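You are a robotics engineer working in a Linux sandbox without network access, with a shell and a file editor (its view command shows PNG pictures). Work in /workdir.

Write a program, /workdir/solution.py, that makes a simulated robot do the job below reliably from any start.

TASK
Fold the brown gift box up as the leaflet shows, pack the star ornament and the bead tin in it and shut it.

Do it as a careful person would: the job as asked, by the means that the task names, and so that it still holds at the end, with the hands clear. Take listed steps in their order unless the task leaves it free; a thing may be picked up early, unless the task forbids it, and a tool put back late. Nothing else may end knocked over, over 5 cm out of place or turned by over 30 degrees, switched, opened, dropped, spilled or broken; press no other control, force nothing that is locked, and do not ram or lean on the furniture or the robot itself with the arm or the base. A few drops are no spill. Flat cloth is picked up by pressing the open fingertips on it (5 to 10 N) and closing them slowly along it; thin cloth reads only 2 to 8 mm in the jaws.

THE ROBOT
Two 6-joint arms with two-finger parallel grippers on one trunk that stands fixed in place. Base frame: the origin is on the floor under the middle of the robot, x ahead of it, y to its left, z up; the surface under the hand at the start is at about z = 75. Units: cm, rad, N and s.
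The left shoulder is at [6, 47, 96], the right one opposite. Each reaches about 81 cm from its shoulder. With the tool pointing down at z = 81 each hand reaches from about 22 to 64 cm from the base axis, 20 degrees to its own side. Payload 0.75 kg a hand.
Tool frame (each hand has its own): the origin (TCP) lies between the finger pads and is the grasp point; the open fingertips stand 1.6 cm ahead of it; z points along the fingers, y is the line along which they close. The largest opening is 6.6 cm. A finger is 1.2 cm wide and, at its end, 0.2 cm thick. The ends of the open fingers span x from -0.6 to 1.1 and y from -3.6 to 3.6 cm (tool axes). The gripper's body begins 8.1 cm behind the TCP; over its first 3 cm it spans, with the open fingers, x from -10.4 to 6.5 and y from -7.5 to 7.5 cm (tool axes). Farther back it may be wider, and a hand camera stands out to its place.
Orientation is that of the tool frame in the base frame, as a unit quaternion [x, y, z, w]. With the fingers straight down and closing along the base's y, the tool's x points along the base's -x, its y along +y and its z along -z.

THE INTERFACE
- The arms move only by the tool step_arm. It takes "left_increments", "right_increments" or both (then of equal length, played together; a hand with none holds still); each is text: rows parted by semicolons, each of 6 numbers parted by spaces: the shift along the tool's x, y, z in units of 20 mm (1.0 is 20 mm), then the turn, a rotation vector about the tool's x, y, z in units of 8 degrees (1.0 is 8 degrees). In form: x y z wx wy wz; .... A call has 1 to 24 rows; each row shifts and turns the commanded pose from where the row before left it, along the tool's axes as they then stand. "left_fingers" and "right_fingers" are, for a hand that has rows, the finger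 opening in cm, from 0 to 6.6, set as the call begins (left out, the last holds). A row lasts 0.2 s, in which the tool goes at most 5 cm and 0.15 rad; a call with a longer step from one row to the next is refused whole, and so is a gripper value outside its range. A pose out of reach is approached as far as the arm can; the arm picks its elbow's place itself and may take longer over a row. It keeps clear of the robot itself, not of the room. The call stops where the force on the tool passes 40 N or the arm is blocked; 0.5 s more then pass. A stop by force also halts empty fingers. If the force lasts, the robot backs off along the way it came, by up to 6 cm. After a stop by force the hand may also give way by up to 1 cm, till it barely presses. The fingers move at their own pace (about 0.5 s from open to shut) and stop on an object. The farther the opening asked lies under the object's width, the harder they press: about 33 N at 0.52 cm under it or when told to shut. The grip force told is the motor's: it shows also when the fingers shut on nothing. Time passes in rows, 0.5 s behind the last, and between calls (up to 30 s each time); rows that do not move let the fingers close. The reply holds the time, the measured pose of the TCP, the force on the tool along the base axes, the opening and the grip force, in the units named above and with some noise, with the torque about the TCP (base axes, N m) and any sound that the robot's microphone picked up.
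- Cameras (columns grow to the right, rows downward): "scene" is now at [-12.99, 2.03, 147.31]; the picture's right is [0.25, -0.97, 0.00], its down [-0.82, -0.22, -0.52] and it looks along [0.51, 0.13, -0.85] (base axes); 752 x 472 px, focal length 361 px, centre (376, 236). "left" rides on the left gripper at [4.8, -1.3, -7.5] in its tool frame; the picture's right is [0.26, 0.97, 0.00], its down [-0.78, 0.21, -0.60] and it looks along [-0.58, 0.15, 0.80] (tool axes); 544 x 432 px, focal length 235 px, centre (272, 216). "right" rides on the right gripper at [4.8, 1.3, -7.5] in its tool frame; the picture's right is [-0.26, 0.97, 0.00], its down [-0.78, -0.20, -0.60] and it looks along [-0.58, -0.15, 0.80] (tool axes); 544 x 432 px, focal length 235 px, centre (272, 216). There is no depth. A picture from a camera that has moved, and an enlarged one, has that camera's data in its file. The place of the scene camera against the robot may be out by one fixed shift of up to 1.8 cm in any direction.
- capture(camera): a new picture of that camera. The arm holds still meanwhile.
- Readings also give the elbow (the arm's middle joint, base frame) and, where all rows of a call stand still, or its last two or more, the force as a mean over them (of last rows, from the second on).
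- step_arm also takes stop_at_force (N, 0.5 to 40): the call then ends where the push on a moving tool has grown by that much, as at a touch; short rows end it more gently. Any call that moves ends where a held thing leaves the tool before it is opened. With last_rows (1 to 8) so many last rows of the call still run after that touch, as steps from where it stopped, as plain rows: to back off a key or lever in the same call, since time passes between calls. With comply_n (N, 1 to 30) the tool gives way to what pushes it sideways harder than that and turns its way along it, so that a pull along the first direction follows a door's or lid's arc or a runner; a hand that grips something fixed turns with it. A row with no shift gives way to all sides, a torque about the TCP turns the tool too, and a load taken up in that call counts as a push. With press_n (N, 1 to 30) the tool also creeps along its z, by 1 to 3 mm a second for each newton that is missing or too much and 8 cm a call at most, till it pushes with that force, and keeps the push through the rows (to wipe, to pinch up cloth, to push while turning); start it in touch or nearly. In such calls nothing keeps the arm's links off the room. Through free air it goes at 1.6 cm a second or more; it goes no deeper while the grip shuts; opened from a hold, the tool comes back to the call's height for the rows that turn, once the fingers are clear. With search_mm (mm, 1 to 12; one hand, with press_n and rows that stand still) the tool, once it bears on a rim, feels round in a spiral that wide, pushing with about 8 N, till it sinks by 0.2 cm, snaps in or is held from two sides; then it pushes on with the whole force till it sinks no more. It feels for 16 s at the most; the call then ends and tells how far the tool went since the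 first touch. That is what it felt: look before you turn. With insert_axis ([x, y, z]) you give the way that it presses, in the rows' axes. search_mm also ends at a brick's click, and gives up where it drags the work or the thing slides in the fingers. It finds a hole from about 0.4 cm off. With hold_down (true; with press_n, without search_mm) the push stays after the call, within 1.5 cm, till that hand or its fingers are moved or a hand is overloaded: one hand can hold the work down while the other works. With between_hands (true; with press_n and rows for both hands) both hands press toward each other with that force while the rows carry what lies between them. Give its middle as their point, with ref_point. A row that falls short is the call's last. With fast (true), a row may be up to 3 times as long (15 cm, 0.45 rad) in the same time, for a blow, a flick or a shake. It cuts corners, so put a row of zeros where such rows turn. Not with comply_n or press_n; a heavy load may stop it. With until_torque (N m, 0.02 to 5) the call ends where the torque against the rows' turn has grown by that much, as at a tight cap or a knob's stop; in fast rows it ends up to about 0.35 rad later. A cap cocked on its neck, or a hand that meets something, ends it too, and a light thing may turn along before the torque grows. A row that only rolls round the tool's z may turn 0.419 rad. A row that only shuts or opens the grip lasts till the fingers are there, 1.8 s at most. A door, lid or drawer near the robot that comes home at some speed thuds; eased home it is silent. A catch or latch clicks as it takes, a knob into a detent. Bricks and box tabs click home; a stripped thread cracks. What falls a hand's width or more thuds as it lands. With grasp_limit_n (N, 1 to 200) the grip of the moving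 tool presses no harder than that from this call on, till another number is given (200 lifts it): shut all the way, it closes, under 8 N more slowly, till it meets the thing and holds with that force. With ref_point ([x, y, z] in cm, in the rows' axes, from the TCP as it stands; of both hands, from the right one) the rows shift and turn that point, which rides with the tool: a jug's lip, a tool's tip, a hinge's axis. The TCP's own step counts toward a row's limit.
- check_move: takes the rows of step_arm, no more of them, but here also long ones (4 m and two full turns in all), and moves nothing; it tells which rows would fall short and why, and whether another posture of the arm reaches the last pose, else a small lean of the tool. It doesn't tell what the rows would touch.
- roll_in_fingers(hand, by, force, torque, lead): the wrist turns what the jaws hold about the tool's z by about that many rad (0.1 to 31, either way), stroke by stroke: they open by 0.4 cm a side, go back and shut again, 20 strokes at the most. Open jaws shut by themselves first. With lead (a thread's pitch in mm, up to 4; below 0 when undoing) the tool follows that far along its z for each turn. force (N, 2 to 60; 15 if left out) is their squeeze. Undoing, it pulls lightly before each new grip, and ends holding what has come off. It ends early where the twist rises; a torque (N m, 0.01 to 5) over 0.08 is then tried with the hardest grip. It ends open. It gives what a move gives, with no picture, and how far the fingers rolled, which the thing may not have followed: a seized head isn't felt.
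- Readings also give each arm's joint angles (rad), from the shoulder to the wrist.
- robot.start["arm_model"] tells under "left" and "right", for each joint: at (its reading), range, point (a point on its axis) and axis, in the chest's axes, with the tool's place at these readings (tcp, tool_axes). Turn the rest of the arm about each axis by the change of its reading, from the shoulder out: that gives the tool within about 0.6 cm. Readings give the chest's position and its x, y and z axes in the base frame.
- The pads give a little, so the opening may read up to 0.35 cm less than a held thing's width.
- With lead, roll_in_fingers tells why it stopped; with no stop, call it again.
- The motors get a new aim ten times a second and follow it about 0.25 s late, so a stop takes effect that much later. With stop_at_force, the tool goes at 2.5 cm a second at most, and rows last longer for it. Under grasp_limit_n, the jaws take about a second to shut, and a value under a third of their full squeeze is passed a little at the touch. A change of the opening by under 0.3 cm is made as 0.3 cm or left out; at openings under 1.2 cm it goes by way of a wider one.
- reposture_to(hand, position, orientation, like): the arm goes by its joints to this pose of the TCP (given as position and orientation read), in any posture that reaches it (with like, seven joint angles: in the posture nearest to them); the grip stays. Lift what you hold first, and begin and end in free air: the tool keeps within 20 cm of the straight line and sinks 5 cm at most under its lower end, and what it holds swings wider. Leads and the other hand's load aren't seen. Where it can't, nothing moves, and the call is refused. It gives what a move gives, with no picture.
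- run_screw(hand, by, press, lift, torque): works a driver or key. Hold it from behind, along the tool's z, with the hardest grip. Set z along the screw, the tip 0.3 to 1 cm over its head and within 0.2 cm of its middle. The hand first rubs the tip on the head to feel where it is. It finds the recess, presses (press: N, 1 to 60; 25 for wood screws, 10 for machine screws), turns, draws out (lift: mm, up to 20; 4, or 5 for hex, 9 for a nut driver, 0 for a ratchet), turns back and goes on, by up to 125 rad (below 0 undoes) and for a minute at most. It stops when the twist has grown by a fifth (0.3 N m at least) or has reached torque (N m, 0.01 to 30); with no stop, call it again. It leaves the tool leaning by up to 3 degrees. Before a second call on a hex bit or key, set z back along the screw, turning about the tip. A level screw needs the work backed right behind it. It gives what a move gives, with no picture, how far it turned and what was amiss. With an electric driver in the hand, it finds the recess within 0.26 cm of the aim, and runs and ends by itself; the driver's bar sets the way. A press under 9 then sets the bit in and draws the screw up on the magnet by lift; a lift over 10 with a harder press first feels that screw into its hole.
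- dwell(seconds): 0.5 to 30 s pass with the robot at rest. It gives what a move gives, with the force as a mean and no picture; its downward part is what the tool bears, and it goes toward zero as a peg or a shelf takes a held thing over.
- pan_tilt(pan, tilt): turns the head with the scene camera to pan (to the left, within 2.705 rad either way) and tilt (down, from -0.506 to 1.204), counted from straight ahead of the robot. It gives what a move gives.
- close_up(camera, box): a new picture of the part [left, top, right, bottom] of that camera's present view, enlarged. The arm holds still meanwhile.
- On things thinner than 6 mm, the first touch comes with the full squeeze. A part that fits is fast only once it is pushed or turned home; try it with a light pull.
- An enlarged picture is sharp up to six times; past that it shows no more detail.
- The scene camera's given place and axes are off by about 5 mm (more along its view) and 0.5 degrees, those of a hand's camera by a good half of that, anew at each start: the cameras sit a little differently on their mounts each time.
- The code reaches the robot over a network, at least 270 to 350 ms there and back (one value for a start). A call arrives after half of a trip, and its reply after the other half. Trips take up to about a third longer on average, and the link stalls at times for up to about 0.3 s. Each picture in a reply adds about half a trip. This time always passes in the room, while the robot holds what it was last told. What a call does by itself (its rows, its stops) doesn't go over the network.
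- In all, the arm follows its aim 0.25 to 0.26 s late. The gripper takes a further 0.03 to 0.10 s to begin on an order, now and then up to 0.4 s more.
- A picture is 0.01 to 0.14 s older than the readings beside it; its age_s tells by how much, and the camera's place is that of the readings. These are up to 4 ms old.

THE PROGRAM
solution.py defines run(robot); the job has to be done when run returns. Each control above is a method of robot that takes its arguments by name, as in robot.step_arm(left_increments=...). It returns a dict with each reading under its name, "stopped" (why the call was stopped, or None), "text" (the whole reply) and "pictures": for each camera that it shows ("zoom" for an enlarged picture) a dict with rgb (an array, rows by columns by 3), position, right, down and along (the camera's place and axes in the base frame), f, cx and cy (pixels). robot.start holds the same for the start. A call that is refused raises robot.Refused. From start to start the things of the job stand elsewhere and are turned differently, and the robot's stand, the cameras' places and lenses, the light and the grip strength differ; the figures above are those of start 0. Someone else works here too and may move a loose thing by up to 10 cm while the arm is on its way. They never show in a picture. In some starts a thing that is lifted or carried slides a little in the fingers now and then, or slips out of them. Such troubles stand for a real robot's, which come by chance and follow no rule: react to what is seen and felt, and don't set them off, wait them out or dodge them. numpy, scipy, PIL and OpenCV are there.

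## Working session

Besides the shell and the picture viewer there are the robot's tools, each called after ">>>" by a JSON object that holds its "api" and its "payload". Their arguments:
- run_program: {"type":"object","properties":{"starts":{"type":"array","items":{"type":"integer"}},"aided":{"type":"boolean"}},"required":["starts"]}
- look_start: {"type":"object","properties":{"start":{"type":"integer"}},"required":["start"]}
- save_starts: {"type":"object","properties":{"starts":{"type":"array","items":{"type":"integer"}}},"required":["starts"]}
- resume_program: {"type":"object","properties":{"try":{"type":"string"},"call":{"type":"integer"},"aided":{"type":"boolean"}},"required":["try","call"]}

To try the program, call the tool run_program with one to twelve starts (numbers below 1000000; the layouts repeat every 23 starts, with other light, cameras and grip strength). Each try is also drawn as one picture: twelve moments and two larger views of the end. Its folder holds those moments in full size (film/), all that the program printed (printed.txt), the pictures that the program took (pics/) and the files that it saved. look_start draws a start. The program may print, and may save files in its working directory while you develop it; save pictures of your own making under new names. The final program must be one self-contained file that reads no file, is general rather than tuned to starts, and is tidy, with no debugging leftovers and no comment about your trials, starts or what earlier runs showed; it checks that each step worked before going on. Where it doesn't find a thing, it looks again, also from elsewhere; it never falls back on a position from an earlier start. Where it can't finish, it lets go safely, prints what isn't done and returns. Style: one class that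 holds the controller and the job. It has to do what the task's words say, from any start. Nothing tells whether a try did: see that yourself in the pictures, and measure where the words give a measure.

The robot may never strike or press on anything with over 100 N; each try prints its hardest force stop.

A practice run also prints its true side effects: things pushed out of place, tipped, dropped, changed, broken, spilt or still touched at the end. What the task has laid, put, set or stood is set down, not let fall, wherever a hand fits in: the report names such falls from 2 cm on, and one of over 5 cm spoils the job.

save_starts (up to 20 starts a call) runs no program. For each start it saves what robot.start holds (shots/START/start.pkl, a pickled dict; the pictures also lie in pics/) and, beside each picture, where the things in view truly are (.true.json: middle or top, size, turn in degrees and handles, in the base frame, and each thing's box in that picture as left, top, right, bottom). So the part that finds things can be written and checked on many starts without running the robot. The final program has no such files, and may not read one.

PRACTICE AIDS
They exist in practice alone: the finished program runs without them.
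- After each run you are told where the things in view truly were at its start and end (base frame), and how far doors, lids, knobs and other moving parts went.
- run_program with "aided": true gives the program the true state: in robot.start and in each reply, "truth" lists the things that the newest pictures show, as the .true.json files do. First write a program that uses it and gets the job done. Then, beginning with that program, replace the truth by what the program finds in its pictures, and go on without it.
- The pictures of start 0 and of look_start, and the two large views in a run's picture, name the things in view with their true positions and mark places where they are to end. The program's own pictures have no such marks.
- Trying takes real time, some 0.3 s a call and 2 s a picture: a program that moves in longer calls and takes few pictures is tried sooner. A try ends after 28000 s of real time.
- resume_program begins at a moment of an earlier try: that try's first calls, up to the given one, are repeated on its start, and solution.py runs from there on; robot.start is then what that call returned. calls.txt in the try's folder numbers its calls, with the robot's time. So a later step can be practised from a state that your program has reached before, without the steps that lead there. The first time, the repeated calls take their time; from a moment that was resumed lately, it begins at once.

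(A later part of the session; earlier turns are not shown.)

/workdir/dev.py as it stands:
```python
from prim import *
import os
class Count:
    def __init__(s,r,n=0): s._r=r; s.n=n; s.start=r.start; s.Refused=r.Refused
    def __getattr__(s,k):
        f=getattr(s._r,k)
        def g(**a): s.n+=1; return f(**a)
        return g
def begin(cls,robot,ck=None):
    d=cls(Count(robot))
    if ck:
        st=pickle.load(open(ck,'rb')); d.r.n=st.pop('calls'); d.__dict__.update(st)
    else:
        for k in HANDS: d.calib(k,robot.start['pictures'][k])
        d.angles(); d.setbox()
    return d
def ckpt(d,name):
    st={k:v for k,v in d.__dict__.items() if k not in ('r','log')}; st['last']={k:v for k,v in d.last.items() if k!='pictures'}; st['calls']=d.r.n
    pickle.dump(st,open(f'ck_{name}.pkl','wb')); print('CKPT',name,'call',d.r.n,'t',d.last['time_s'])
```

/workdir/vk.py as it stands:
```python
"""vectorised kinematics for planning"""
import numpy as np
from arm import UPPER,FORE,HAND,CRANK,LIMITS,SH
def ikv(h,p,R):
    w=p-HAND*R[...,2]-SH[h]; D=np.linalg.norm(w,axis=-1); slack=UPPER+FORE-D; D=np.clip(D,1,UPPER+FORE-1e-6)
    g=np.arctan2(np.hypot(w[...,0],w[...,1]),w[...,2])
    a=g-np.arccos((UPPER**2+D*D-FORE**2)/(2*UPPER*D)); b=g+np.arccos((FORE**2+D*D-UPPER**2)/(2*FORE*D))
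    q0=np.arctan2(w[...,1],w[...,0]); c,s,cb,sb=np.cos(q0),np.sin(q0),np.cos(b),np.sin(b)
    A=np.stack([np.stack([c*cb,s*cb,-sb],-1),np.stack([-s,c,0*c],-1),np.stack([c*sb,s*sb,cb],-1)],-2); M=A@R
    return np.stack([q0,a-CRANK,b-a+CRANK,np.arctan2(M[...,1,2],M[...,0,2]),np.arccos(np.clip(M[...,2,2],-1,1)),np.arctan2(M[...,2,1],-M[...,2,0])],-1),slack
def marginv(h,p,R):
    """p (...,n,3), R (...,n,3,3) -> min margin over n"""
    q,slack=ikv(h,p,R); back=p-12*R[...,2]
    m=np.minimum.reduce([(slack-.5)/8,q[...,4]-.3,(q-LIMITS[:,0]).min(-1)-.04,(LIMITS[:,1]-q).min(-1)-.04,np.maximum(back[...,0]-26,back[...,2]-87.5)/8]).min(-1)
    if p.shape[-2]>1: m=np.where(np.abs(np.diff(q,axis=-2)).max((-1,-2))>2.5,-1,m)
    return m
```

```bash
cd /workdir; wc -l job*.py lib*.py prim.py dev.py arm.py; cat job2.py
```

```text
   41 job.py
  131 job2.py
   41 job3.py
  108 job4.py
   42 job5.py
   68 job6.py
  127 job7.py
  111 lib.py
  156 lib2.py
   76 prim.py
   19 dev.py
   20 arm.py
  940 total
from job import *
import itertools
BODY=np.array([(0,y,-9.6,2) for y in (-6,-3,0,3,6)]+[(4.8,0,-7.7,2),(-4,0,-10.5,2.6),(-8,0,-10.5,2.6),(0,0,-13,3),(0,0,-16.5,3.3),(0,0,-20,3.5),(.3,0,-6,2.2),(.3,0,-3,1.4),(.3,0,0,.8)],float)
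TIP=np.array([.38,0,1.6])
def balls(h,w):
    p,R=w[:2]; out=np.c_[BODY[:,:3]@R.T+p,BODY[:,3]]; e=arm.fk(h,arm.ik(h,p,R)[0],True)[2][2]
    return np.vstack([out,[(*(out[10,:3]+(e-out[10,:3])*f),3.8) for f in (.2,.4,.6,.8,1)]])
def gap(A,B): return (np.linalg.norm(A[:,None,:3]-B[None,:,:3],axis=2)-A[:,None,3]-B[None,:,3]).min()
def other(h): return 'left' if h=='right' else 'right'
from vk import ikv
def marginv(h,p,R):
    q,slack=ikv(h,p,R); c=p[...,None,:]+BODY[:,:3]@np.swapaxes(R,-1,-2)
    stand=(np.hypot(np.maximum(c[...,0]-19,0),np.maximum(c[...,2]-84.5,0))-BODY[:,3]).min(-1); low=(c[...,:11,2]-BODY[:11,3]).min(-1)-75.5
    m=np.minimum.reduce([(slack-.5)/8,q[...,4]-.3,(q-arm.LIMITS[:,0]).min(-1)-.04,(arm.LIMITS[:,1]-q).min(-1)-.04,stand/8,low/8]).min(-1)
    return np.where(np.abs(np.diff(q,axis=-2)).max((-1,-2))>3.3,-1,m) if p.shape[-2]>1 else m
class K(J):
    def margin(s,h,P): return float(marginv(h,np.array([w[0] for w in P])-s.cal(h)[1],np.array([w[1] for w in P])))
    def on(s,name,ang,P,z,g,F=(0,0,0),tool=None):
        a={**s.ang,**ang}; R,t=BX.frames(s.B,a)[name]
        Q=(R if tool is None else BX.frames(s.B,{**a,**tool})[name][0])@frame([*z,0],[0,0,g])
        return R@[*P,.15]+t-Q@TIP,Q,np.array(F,float)
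    def overside(s,name,pose=None,top=141,press=16,r=3.2,hold=4):
        gx=1 if name[-1]=='L' else -1; best=None; a0=s.ang[name]
        for h,g,pos,phi in itertools.product(HANDS,(1,-1),(-5,0,5),range(-35,36,7)):
            z=(-gx*np.cos(np.radians(phi)),np.sin(np.radians(phi)))
            f=lambda a,r=r,F=0,g=g,pos=pos,z=z:s.on(name,{name:a},(gx*(7.65+r),pos),z,g,(0,0,-F),{name:min(a,133)})
            m=s.margin(h,[f(a0,7)]+[f(a) for a in np.linspace(a0,top,9)]); cost=abs(phi)/20+abs(pos)/12+30*max(0,.12-m)+.3*abs(s.ik(h,*f(90)[:2])[0][5])
            if best is None or cost<best[0]: best=cost,m,h,f,(g,pos,phi)
        _,m,h,f,info=best; print(name,h,m,info)
        s.clear(h); s.travel(h,f(a0,8),f=3,z=88); s.locate(h); a0=s.ang[name]
        s.settle(h,f(a0,5.8)); s.go(h,f(a0),step=1.5); s.grip(h,0,3,grasp_limit_n=200)
        s.go(h,*[f(a) for a in np.linspace(a0,130,7)],f(top,F=press)); s.r.dwell(seconds=hold); s.rec('top',h)
        s.go(h,*[f(a) for a in np.linspace(130,82,7)])
        if pose: s.carry(h,*pose)
        s.go(h,f(82),f(82),f(82,8),f=2.5,free=True); s.rec('rest',h)
    def holder(s,h,avoid,spots,F=8):
        best=None
        for x,y in spots:
            p=s.W([x,y,.3]); d=unit((arm.SH[h]-p)*[1,1,0])
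            for lean,turn,yaw in itertools.product((0,15,30,40),(-40,0,40),range(0,360,90)):
                if lean==0 and turn: continue
                e=rot(UP,turn)@d; R=rot(np.cross(UP,e),lean)@frame(-UP,rot(UP,yaw)@e); w=(p-R@TIP,R)
                m=s.margin(h,[w,(w[0]+4*UP,R)])
                if m<0: continue
                b=balls(h,w); low=(b[:11,2]-b[:11,3]).min()-75
                cost=lean/40+30*max(0,.15-m)+.2*abs(s.ik(h,*w)[0][5])+max(0,4-gap(b,avoid))+max(0,4-low)
                if best is None or cost<best[0]: best=cost,w,(x,y,lean,turn,yaw,m,gap(b,avoid),low)
        print('holder',h,np.array(best[2])); p,R=best[1]
        s.travel(h,(p+4*UP,R),f=0,z=88); s.locate(h)
        s.go(h,(p+.6*UP,R),(p,R),(p,R,(0,0,-F)),step=1.2)
    def earplan(s,name,top,r=3.2,depth=2.2,hands=HANDS):
        gx=1 if name[-1]=='L' else -1; gy=1 if name[0]=='f' else -1; best=None; side='side'+name[-1]
        for h,g,psi in itertools.product(hands,(1,-1),(0,8,16)):
            z=(-gx*np.cos(np.radians(psi)),gy*np.sin(np.radians(psi)))
            f=lambda e,d=depth,g=g,z=z,sa=None:s.on(name,{name:e,side:sa or s.ang[side]},(gx*(12.55-d),gy*(7.82+r)),z,g)
            P=[f(s.ang[name],-2)]+[f(e) for e in np.linspace(s.ang[name],top,6)]+[f(85,-2)]; m=s.margin(h,P)
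            q6=np.array([s.ik(h,*w[:2])[0][5] for w in P])
            if np.abs(np.diff(q6)).max()>2.5: m=-1
            cost=psi/30+30*max(0,.15-m)+.1*np.abs(q6).max()
            if best is None or cost<best[0]: best=cost,m,h,f,np.vstack([balls(h,w) for w in P]),(g,psi)
        print(name,best[1:3],best[5]); return best[2:5]
    def ear2(s,name,h,f,top,hold=4):
        s.travel(h,f(s.ang[name],-3),f=2.5,z=86); s.locate(h); e0=s.ang[name]
        s.settle(h,f(e0,-.7)); s.go(h,f(e0),step=1.5); s.grip(h,0,3,grasp_limit_n=200); s.rec('held',h)
        s.go(h,*[f(e) for e in np.linspace(e0,top,12)]); s.r.dwell(seconds=hold); s.rec('top',h)
        s.go(h,*[f(e) for e in np.linspace(top,86,6)]); s.go(h,f(86),f(86),f(86,-3),f=2.5,free=True); s.rec('rest',h)
    def lift(s,h,dz=5,f=None): p,R=s.goal(h); s.go(h,(p,R),(p+dz*UP,R),f=f,free=True)
    def side(s,name,hands,pose):
        for k in range(5):
            S=s.site(name,45,hands); h=S.h; s.clear(h)
            s.pinch(S,40)
            if s.ang[name]>13: break
        r=s.gather(S)-.15; print('r',r)
        if pose: s.carry(h,*pose)
        s.go(h,S.at(.9,r,0,0),S.at(.9,r,0,0),S.at(.9,r,0,0),S.at(1.2,8,0,0),f=5,free=True); s.rec('rest',h)
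    def clear(s,h):
        o=other(h)
        if np.linalg.norm(s.goal(o)[0]-PARK[o])>5: s.park(o)
    def side(s,name,pose,after,top=141,press=16):
        def over(S,r,t,F=0): a=np.radians(t); return S.at(r*np.cos(a),.15+r*np.sin(a),min(t,133)-90,0,F)
        for k in range(5):
            best=None; B=s.B
            for h,g,pos,phi in itertools.product(HANDS,(1,-1),(-6,-3,0,3,6),range(-25,26,5)):
                S=Site(s,name,h,pos,phi,g); s.B=B; m=s.margin(h,[S.at(-.5,.3,-3,-2.8),S.at(-.5,.3,20,-2.8),S.at(-.5,.8,40,-2.8),S.at(0,7,0,0)])
                if m<0: continue
                s.B=BX.pose2(*pose); m=min(m,s.margin(h,[over(S,3.4,t) for t in np.linspace(82,top,7)])); s.B=BX.pose2(*after); m=min(m,s.margin(h,[over(S,3.4,82),over(S,8,82)]))
                cost=abs(phi)/20+abs(pos)/12+30*max(0,.12-m)+.3*abs(s.ik(h,*S.at(0,1,0,0)[:2])[0][5])
                if best is None or cost<best[0]: best=cost,m,S
            s.B=B; S=best[2]; h=S.h; print(name,'site',S.h,S.pos,S.phi,S.g,'margin %.2f'%best[1]); s.clear(h)
            s.pinch(S,40)
            if s.ang[name]>13: break
        r=s.gather(S)-.15; print('r',r); s.carry(h,*pose)
        s.go(h,*[over(S,r,t) for t in np.linspace(90,130,6)],over(S,r,top,press)); s.r.dwell(seconds=4); s.rec('top',h)
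        s.go(h,*[over(S,r,t) for t in np.linspace(130,82,7)]); s.carry(h,*after)
        s.go(h,over(S,r,82),over(S,r,82),over(S,8,82),f=2.5,free=True); s.rec('rest',h)
    def pinch(s,S,rho,press=20,tilt=-2.2,a=-.5):
        h=S.h; t=np.radians(s.ang.get(S.name,0)); L=S.L*np.cos(t); w=min(6.6,L+.5-a); a=L+.5-w
        s.travel(h,S.at(a,3+S.L*np.sin(t),tilt,-w/2),f=6.6,z=84); s.locate(h)
        s.settle(h,S.at(a,1.1+S.L*np.sin(t),tilt,-w/2),f=w)
        if t>.1: press=15
        s.go(h,S.at(a,.3,tilt,-w/2),S.at(a,.3,tilt,-w/2,press),step=.5)
        w2=w-.55; P=lambda r,F=press:S.at(a,.3+max(r,0)*.004,r,-w2/2,F)
        s.go(h,*[P(r) for r in np.r_[np.linspace(tilt,2,9),np.linspace(3,22,9),np.linspace(22,rho,6)[1:]]],f=0,grasp_limit_n=8 if t<.04 else 11); s.r.dwell(seconds=1.5); s.rec('rolled',h)
        w=min(6.6,max(s.opening(h)+.7,w)); s.go(h,S.at(a,.6,rho,-w/2),S.at(a,1.5,rho-8,-w/2),S.at(a,4,0,-w/2),f=w,free=True); s.rec('rest',h)
    def gather(s,S):
        h=S.h; s.locate(h); t=np.radians(s.ang[S.name]); ex=S.L*np.cos(t); ez=S.L*np.sin(t); w=ex+1.1
        s.settle(h,S.at(-.4,ez+.8,0,-w/2),f=w)
        s.go(h,S.at(-.4,.3,0,-w/2),S.at(-.4,.3,0,-w/2,6),step=.7)
        s.go(h,S.at(-.2,.3,0,-ex/2,6),f=0,grasp_limit_n=10,wait=3)
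        P=[S.at(S.L*np.cos(a)-ez/np.tan(a)/2,.25+(S.L*np.sin(a)-ez)*.9,0,0) for a in np.linspace(t,np.pi/2,9)]
        s.go(h,*P,f=0,grasp_limit_n=20,step=.5,wait=2); s.grip(h,0,2,grasp_limit_n=200); s.rec('gathered',h)
        return S.where(0)[1]
    def side(s,name,pose,after,top=141,press=16):
        def over(S,r,t,F=0): a=np.radians(t); return S.at(r*np.cos(a),.15+r*np.sin(a),min(t,133)-90,0,F)
        for k in range(7):
            best=None; B=s.B
            for h,g,pos,phi in itertools.product(HANDS,(1,-1),(-6,-3,0,3,6),range(-25,26,5)):
                S=Site(s,name,h,pos,phi,g); s.B=B; m=s.margin(h,[S.at(-.5,.3,-3,-2.8),S.at(-.5,.3,20,-2.8),S.at(-.5,.8,40,-2.8),S.at(0,7,0,0)])
                if m<0: continue
                s.B=BX.pose2(*pose); m=min(m,s.margin(h,[over(S,3.,t) for t in np.linspace(82,top,7)])); s.B=BX.pose2(*after); m=min(m,s.margin(h,[over(S,3.4,82),over(S,8,82)]))
                cost=abs(phi)/20+abs(pos)/12+30*max(0,.12-m)+.3*abs(s.ik(h,*S.at(0,1,0,0)[:2])[0][5])+(0 if k==0 or (h,g)==was else 1)
                if best is None or cost<best[0]: best=cost,m,S
            s.B=B; S=best[2]; h=S.h; print(name,'site',S.h,S.pos,S.phi,S.g,'margin %.2f'%best[1]); s.clear(h)
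            if s.ang[name]<22: was=S.h,S.g; s.pinch(S,40); continue
            s.travel(h,S.at(2,6,0,0),f=6.6,z=80); r=s.gather(S)-.15; print('r',r)
            if s.opening(h)>.1: break
            s.lift(h,f=6.6)
        s.carry(h,*pose)
        s.go(h,*[over(S,r,t) for t in np.linspace(90,130,6)],over(S,r,top,press)); s.r.dwell(seconds=4); s.rec('top',h)
        s.go(h,*[over(S,r,t) for t in np.linspace(130,82,7)]); s.carry(h,*after)
        s.go(h,over(S,r,82),over(S,r,82),over(S,8,82),f=2.5,free=True); s.rec('rest',h)
```

```bash
cd /workdir && cat job7.py; cat solution.py
```

```text
from job6 import *
class P7(P6):
    def rec(s,tag,h):
        s.pic('scene'); s.absorb(); c=s.handpic(h); s.absorb(); b=s.truth.get('box',{}); a=s.ang
        if b: s.setbox()
        old=getattr(s,'shown',{}); s.shown=dict(a)
        print(tag,b.get('centre'),b.get('yaw'),b.get('tilt'),' '.join('%s=%.0f'%(k,a[k]) for k in BX.PANELS if k in a and abs(a[k]-old.get(k,0))>.7),'op',s.opening(h),'miss',s.B[0].T@s.miss(h))
        s.n=getattr(s,'n',0)+1; k=s.place(c); cv2.imwrite('r%02d.png'%s.n,c['rgb'][...,::-1])
        pickle.dump(dict(cam={a:k[a] for a in ('position','right','down','along','f','cx','cy','hand','q')},op=s.opening(h),ang=dict(s.ang),B=s.B,truth=s.truth,tag=tag,x=s.x.copy(),mount=s.mount[h]),open('r%02d.pkl'%s.n,'wb'))
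    def ear3(s,name,top,h='right'):
        h,f,_=s.earplan(name,top,r=3.6,depth=1.8,hands=[h]); sa=89
        s.travel(h,f(s.ang[name],-3),f=2.5,z=86); s.locate(h); e0=s.ang[name]
        s.settle(h,f(e0,-.7)); s.go(h,f(e0),step=1.5); s.grip(h,0,3,grasp_limit_n=200); B=s.B
        s.go(h,*[f(e,sa=sa) for e in np.linspace(e0,top,12)]); s.r.dwell(seconds=4); s.rec('top',h); s.B=B
        s.go(h,*[f(e,sa=sa) for e in np.linspace(top,92,6)]); s.go(h,f(91,sa=sa),f(91,sa=sa),f(91,-3,sa=sa),f=2.5,free=True); s.rec('rest',h)
    def backup(s,tilt=25,h='right',o='left',r=1.8,lag=-7):
        A,a=s.B; q,Q=s.goal(o); e=s.W([0,8.3,0])
        def tilted(t): T=rot(A[:,0],-t); return (T@A,T@(a-e)+e),(T@(q-e)+e,T@Q)
        path=[(tilt*(1-k),47*k-2,8*min(1,3*k),lag*min(1,4*k)) for k in np.linspace(0,1,25)]; more=[(0,b,8,lag) for b in np.linspace(45,91,24)]; lid=[(0,85,22,0),(0,72,45,0),(0,66,55,0)]; end=(0,52,28,0)
        def make(g,phi,x):
            def f(t,b,l,fl,r=r):
                s.B=tilted(t)[0]; w=s.on('flap',dict(back=b,lid=l,flap=fl),(x,-28.5-r),(np.sin(np.radians(phi)),np.cos(np.radians(phi))),g); s.B=A,a; return w
            return f,[f(*path[0],7)]+[f(*k) for k in path[::6]+more[::6]+lid],abs(phi)/20+abs(x)/5
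        f=s.choose('backup',h,((1,-1),range(-30,31,10),(-3,0,3)),make,balls(o,(q,Q)))
        s.travel(h,f(*path[0],9),f=6.4,z=98); s.fixed=True
        s.go(o,*[tilted(t)[1] for t in np.linspace(0,tilt,6)],turn=4)
        s.go(h,f(*path[0],5.5),f(*path[0]),step=1.5); s.grip(h,0,3,grasp_limit_n=200); s.rec('held',h); assert s.opening(h)>.1
        for P in (path[:9],path[8:17],path[16:]): s.move({h:[f(*k) for k in P],o:[tilted(k[0])[1] for k in P]},step=9,turn=20); s.rec('down',h)
        for P in (more[:12],more[12:]): s.go(h,*[f(*k) for k in P],step=2.5); s.rec('up',h)
        s.r.dwell(seconds=3); s.rec('top',h)
        s.go(h,*[f(*k) for k in lid],step=2.5); s.r.dwell(seconds=3); s.rec('lid',h); s.go(h,f(*end),step=2.5); s.go(h,f(*end),f(*end),f(*end,8),f=3.5,free=True); s.fixed=False; s.rec('rest',h)
    def wing(s,name,top=158,h='right',r=3.4,depth=1.5):
        gx=1 if name[-1]=='L' else -1; B=s.B; keep=dict(s.ang)
        def make(g,psi):
            z=(-gx*np.sin(np.radians(psi)),np.cos(np.radians(psi)))
            f=lambda w,d=depth:s.on(name,{name:w},(gx*(7.18+r)+z[0]*(d-depth),-26.45+depth+z[1]*(d-depth)),z,g)
            c=clearance(balls(h,f(top))[:13],BX.frames(s.B,s.ang),(name,'flap'))
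            return f,[f(0,-3)]+[f(w) for w in np.linspace(0,top,7)]+[f(90,-3)],psi/30+3*max(0,.3-c)
        f=s.choose(name,h,((1,-1),(0,8,16,24,32)),make,balls(other(h),s.goal(other(h))))
        s.travel(h,f(s.ang[name],-3),f=3,z=100); s.locate(h); e0=s.ang[name]
        s.settle(h,f(e0,-.7)); s.go(h,f(e0),step=1.5); s.grip(h,0,3,grasp_limit_n=200)
        P=[f(e) for e in np.linspace(e0,top,12)]; Q=[f(e) for e in np.linspace(top,92,6)]; E=[f(90),f(90),f(90,-3)]
        s.go(h,*P); s.r.dwell(seconds=4); s.rec('top',h)
        s.go(h,*Q); s.go(h,*E,f=2.5,free=True); s.rec('rest',h)
    def flap(s,top=120,h='right',r=1.8):
        b0,l0,f0=s.ang['back'],s.ang['lid'],s.ang['flap']
        path=[(b0,l0,f0),(b0,l0,30),(b0-2,l0-3,60),(36,3,90),(33,0,top)]; back=[(36,4,95),(b0,l0,72)]
        def make(g,phi,x):
            f=lambda b,l,a,r=r:s.on('flap',dict(back=b,lid=l,flap=a),(x,-28.5-r),(np.sin(np.radians(phi)),np.cos(np.radians(phi))),g)
            return f,[f(*path[0],7)]+[f(*k) for k in path+back]+[f(*back[-1],6)],abs(phi)/30+abs(x)/8
        f=s.choose('flap',h,((1,-1),range(-50,51,10),(-4,-2,0,2,4)),make,balls(other(h),s.goal(other(h))))
        s.travel(h,f(*path[0],7),f=3,z=100); s.locate(h)
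        s.settle(h,f(*path[0],5)); s.go(h,f(*path[0]),step=1.5); s.grip(h,0,3,grasp_limit_n=200); s.rec('held',h)
        s.go(h,*[f(*k) for k in path],step=2); s.r.dwell(seconds=3); s.rec('top',h)
        s.go(h,*[f(*k) for k in back],step=2); s.go(h,f(*back[-1]),f(*back[-1]),f(*back[-1],6),f=3,free=True); s.rec('rest',h)
    def pt(s,name,P,**a): R,t=BX.frames((np.eye(3),np.zeros(3)),{**s.ang,**a})[name]; return R@P+t,R
    def lefttool(s):
        def make(g,yaw,turn):
            def f(P,e=40,F=(0,0,0)): return s.at(P,rot(UP,turn)@rot([1,0,0],e-90)@frame(-UP,rot(UP,yaw)@[0,g,0]),TIP,F)
            return f,[f([0,7.7,5.6]),f([0,12,12]),f([0,6,10],35),f([0,5.5,5.5],55)],abs(turn)/20+(yaw==90)*.5
        return s.choose('tuck','left',((1,-1),(0,90),(-30,-15,0,15,30)),make)
    def close(s,h='right',o='left'):
        L=s.lefttool(); s.lift(o,6,f=2.5); s.travel(o,L([0,10,9]),f=0,z=86); s.locate(o); s.settle(o,L([0,7.75,6.3])); s.go(o,L([0,7.75,5.55]),L([0,7.75,5.5],F=(0,0,-16)),step=1); s.rec('holder',o)
        b0,l0=s.ang['back'],s.ang['lid']; sl=b0+l0
        path=[(b0,l0,11,sl-32,0),(62,12,8.5,25,1.5),(78,16,6,27,2.5),(90,18,4.6,27,4),(91,28,4.3,27,6),(91,40,4.1,None,6),(91,50,4,None,5),(91,60,4,None,4)]
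        def make(g,phi):
            def f(b,l,d,e,F,off=0,w=4.8,Fy=0):
                P,R=s.pt('lid',[0,-13.26-d,-off],back=b,lid=l)
                if e is None: e=np.degrees(np.arcsin((P[1]+8.35)/w))
                return s.at(P,rot([1,0,0],90-e)@rot([0,1,0],phi)@frame(-UP,[0,g,0]),TIP+[0,g*w/2,0],F*R[:,2]+[0,Fy,0])
            return f,[f(*path[0],3)]+[f(*k) for k in path],abs(phi)/20
        f=s.choose('push',h,((1,-1),range(-30,31,10)),make); s.f=None
        s.travel(h,f(*path[0],3.5),f=4.8,z=97); s.locate(h); s.go(h,f(*path[0],.8),free=True)
        for P in (path[:3],path[3:4],path[4:5],path[5:6],path[6:]): s.go(h,*[f(*k) for k in P],step=.6); s.rec('push',h)
        s.go(h,f(*path[-1],Fy=-1.5)); s.go(o,L([0,7.75,5.55]),L([0,11.5,8.6]),L([0,12,12.5]),free=True); s.rec('free',o); ckpt(s,'lean')
        s.tuck(L)
    def tuck(s,L=None,h='right',o='left',r=2.5,top=106):
        L=L or s.lefttool(); s.locate(o,'tuck'); l0,f0=s.ang['lid'],s.ang['flap']; q,Q=s.goal(h); F0=s.load[h]; kf=.005*100/r
        def T(l,a,off=0):
            P,R=s.pt('flap',[0,-28.5-r,-off],lid=l,flap=a); F=kf*max(0,a-f0)*(off==0); u=unit(s.pt('lid',[0,-13.26,0],lid=l)[0]-P)
            F=u*F/(u@R[:,2]); return L(P,35,F),(q,Q,F0-s.V([0,F[1],0])*.8)
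        s.settle(o,T(l0,f0,1)[0])
        for P in ([(l0,f0),(l0,(f0+top)/2)],[(l0,top)],[(68,top),(72,top)],[(76,top),(79,top-3)]):
            W=[T(*k) for k in P]; s.move({o:[w[0] for w in W],h:[w[1] for w in W]},step=.5); s.rec('tuck',o)
        s.move({o:[T(79,97,1.5)[0],L([0,10,11],45)],h:[(q,Q,F0)]}); s.rec('let',o)
        D=lambda l,off=0,F=0:L(s.pt('lid',[0,-27,-off],lid=l)[0],55,(0,0,-F))
        s.go(o,D(min(s.ang['lid'],79),1.5),free=True); s.go(o,D(80),D(90,F=5),D(91,F=10),step=.7); s.r.dwell(seconds=4); s.rec('pressed',o)
        s.go(h,(q,Q),(q-4*Q[:,2],Q),free=True); s.rec('off',o); s.go(o,D(90),D(90,5),free=True); s.rec('done',o); s.r.dwell(seconds=20); s.rec('later',o)
    def tuck(s,L=None,h='right',o='left',r=2.5,top=104,w=2.8):
        L=L or s.lefttool(); s.locate(o); l0,f0=s.ang['lid'],s.ang['flap']; q,Q=s.goal(h); F0=s.load[h]; kf=.005*100/r
        def elev(l):
            P=s.pt('flap',[0,-28.5-r,0],lid=l,flap=top)[0]; C,R=s.pt('lid',[0,-28.5,0],lid=l)
            return np.degrees(np.arcsin(abs((P-C)@R[:,2])/w))*-1+90+(90-l)
        def make(g,turn):
            def T(l,a,off=0):
                P,R=s.pt('flap',[0,-28.5-r,-off],lid=l,flap=a); F=kf*max(0,a-f0)*(off==0); u=unit(s.pt('lid',[0,-13.26,0],lid=l)[0]-P)
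                F=u*F/(u@R[:,2])-UP*1.5*(l>l0)
                return s.at(P,rot([1,0,0],elev(l)-90)@rot([0,1,0],turn)@frame(-UP,[0,g,0]),TIP+[0,g*w/2,0],F),(q,Q,F0-s.V([0,F[1],0])*.8)
            return T,[T(*k)[0] for k in ((l0,f0,1.5),(l0,top),(68,top),(79,top))],abs(turn)/20+abs(s.ik(o,*T(l0,top)[0][:2])[0][5]-s.q[o][5])/3
        T=s.choose('tuck',o,((1,-1),range(-30,31,10)),make); print('elev',elev(l0),elev(79))
        s.go(o,T(l0,f0,3)[0],f=w,free=True); s.locate(o); s.settle(o,T(l0,f0,1)[0])
        for P in ([(l0,f0),(l0,(f0+top)/2)],[(l0,top)],[(62,top),(68,top)],[(73,top)],[(76,top),(79,top-3)]):
            W=[T(*k) for k in P]; s.move({o:[w[0] for w in W],h:[w[1] for w in W]},step=.5); s.rec('tuck',o)
        p,R=s.goal(o); s.move({o:[(p-R[:,2]*1.5,R),(p-R[:,2]*3+2*UP,R)],h:[(q,Q,F0)]}); s.rec('let',o); ckpt(s,'in')
        D=lambda l,off=0,F=0:L(s.pt('lid',[0,-27,-off],lid=l)[0],55,(0,0,-F))
        s.go(o,D(min(s.ang['lid'],79),2.5),f=0,free=True); s.go(o,D(80),D(90,F=5),D(91,F=10),step=.7); s.r.dwell(seconds=4); s.rec('pressed',o)
        s.go(h,(q,Q),(q-4*Q[:,2],Q),free=True); s.rec('off',o); s.go(o,D(90),D(90,5),free=True); s.rec('done',o); s.r.dwell(seconds=20); s.rec('later',o)
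    def tuck(s,L=None,h='right',o='left',top=102,w=3.4,e=50):
        L=L or s.lefttool(); s.locate(o); l0,f0=s.ang['lid'],s.ang['flap']; q,Q=s.goal(h); F0=s.load[h]
        reach=lambda l:(w*np.sin(np.radians(180-l-e))-.19)/np.sin(np.radians(top))
        def make(g,turn):
            tool=lambda e:rot([1,0,0],e-90)@rot([0,1,0],turn)@frame(-UP,[0,g,0])
            def T(l,a,r,off=0):
                P,R=s.pt('flap',[0,-28.5-r,-off],lid=l,flap=a); F=.42/r*max(0,a-f0)*(off==0); u=unit(s.pt('lid',[0,-13.26,0],lid=l)[0]-P)
                F=u*F/(u@R[:,2])-UP*2*(l>l0)
                return s.at(P,tool(e),TIP+[0,g*w/2,0],F),(q,Q,F0-s.V([0,F[1],0])*.8)
            def U(l,e,F,off=0): return s.at(s.pt('lid',[0,-26.2,-off],lid=l)[0],tool(e),TIP-[0,g*w/2,0],(0,0,-F))
            return (T,U),[T(*k)[0] for k in ((l0,f0,2.4,1.5),(l0,top,2.4),(68,top,3),(79,top,2.5))]+[U(80,75,0),U(87,80,0)],abs(turn)/20+abs(s.ik(o,*T(l0,top,2.4)[0][:2])[0][5]-s.q[o][5])/3
        T,U=s.choose('tuck',o,((1,-1),range(-30,31,10)),make)
        s.go(o,T(l0,f0,2.3,3)[0],f=w,free=True); s.locate(o); s.settle(o,T(l0,f0,2.3,1)[0])
        for P in ([(l0,f0,2.3),(l0,(f0+top)/2,2.3),(l0,top,2.3)],[(l,top,reach(l)) for l in (62,68)],[(l,top,reach(l)) for l in (73,77,80)]):
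            W=[T(*k) for k in P]; s.move({o:[w[0] for w in W],h:[w[1] for w in W]},step=.5); s.rec('tuck',o)
        s.move({o:[U(80,e+10,2),U(81,75,3)],h:[(q,Q,F0)]},turn=3); s.rec('let',o)
        s.go(o,U(86,80,4),step=.5); s.rec('down',o); s.go(o,U(86,80,0),U(86,80,0,2),free=True); s.rec('off',o); ckpt(s,'in')
        D=lambda l,off=0,F=0:U(l,80,F,off)
        s.go(o,*[s.at([0,5.5,z],s.B[0].T@U(86,80,0)[1],TIP,(0,0,-F)) for z,F in ((8.5,0),(6.5,0),(5.5,5),(5.3,10))],f=0,step=.7); s.r.dwell(seconds=4); s.rec('pressed',o)
        s.go(h,(q,Q),(q-4*Q[:,2],Q),free=True); s.rec('off',o); s.lift(o,5); s.rec('done',o); s.r.dwell(seconds=20); s.rec('later',o)
import sys; sys.path.insert(0,'/workdir')
from job7 import *
def run(robot):
    d=begin(P7,robot,'/workdir/runs/054_start0/ck_flap.pkl'); d.ang['back']=38.7
    d.close(); d.park('left'); d.park('right'); d.rec('end','left')
```

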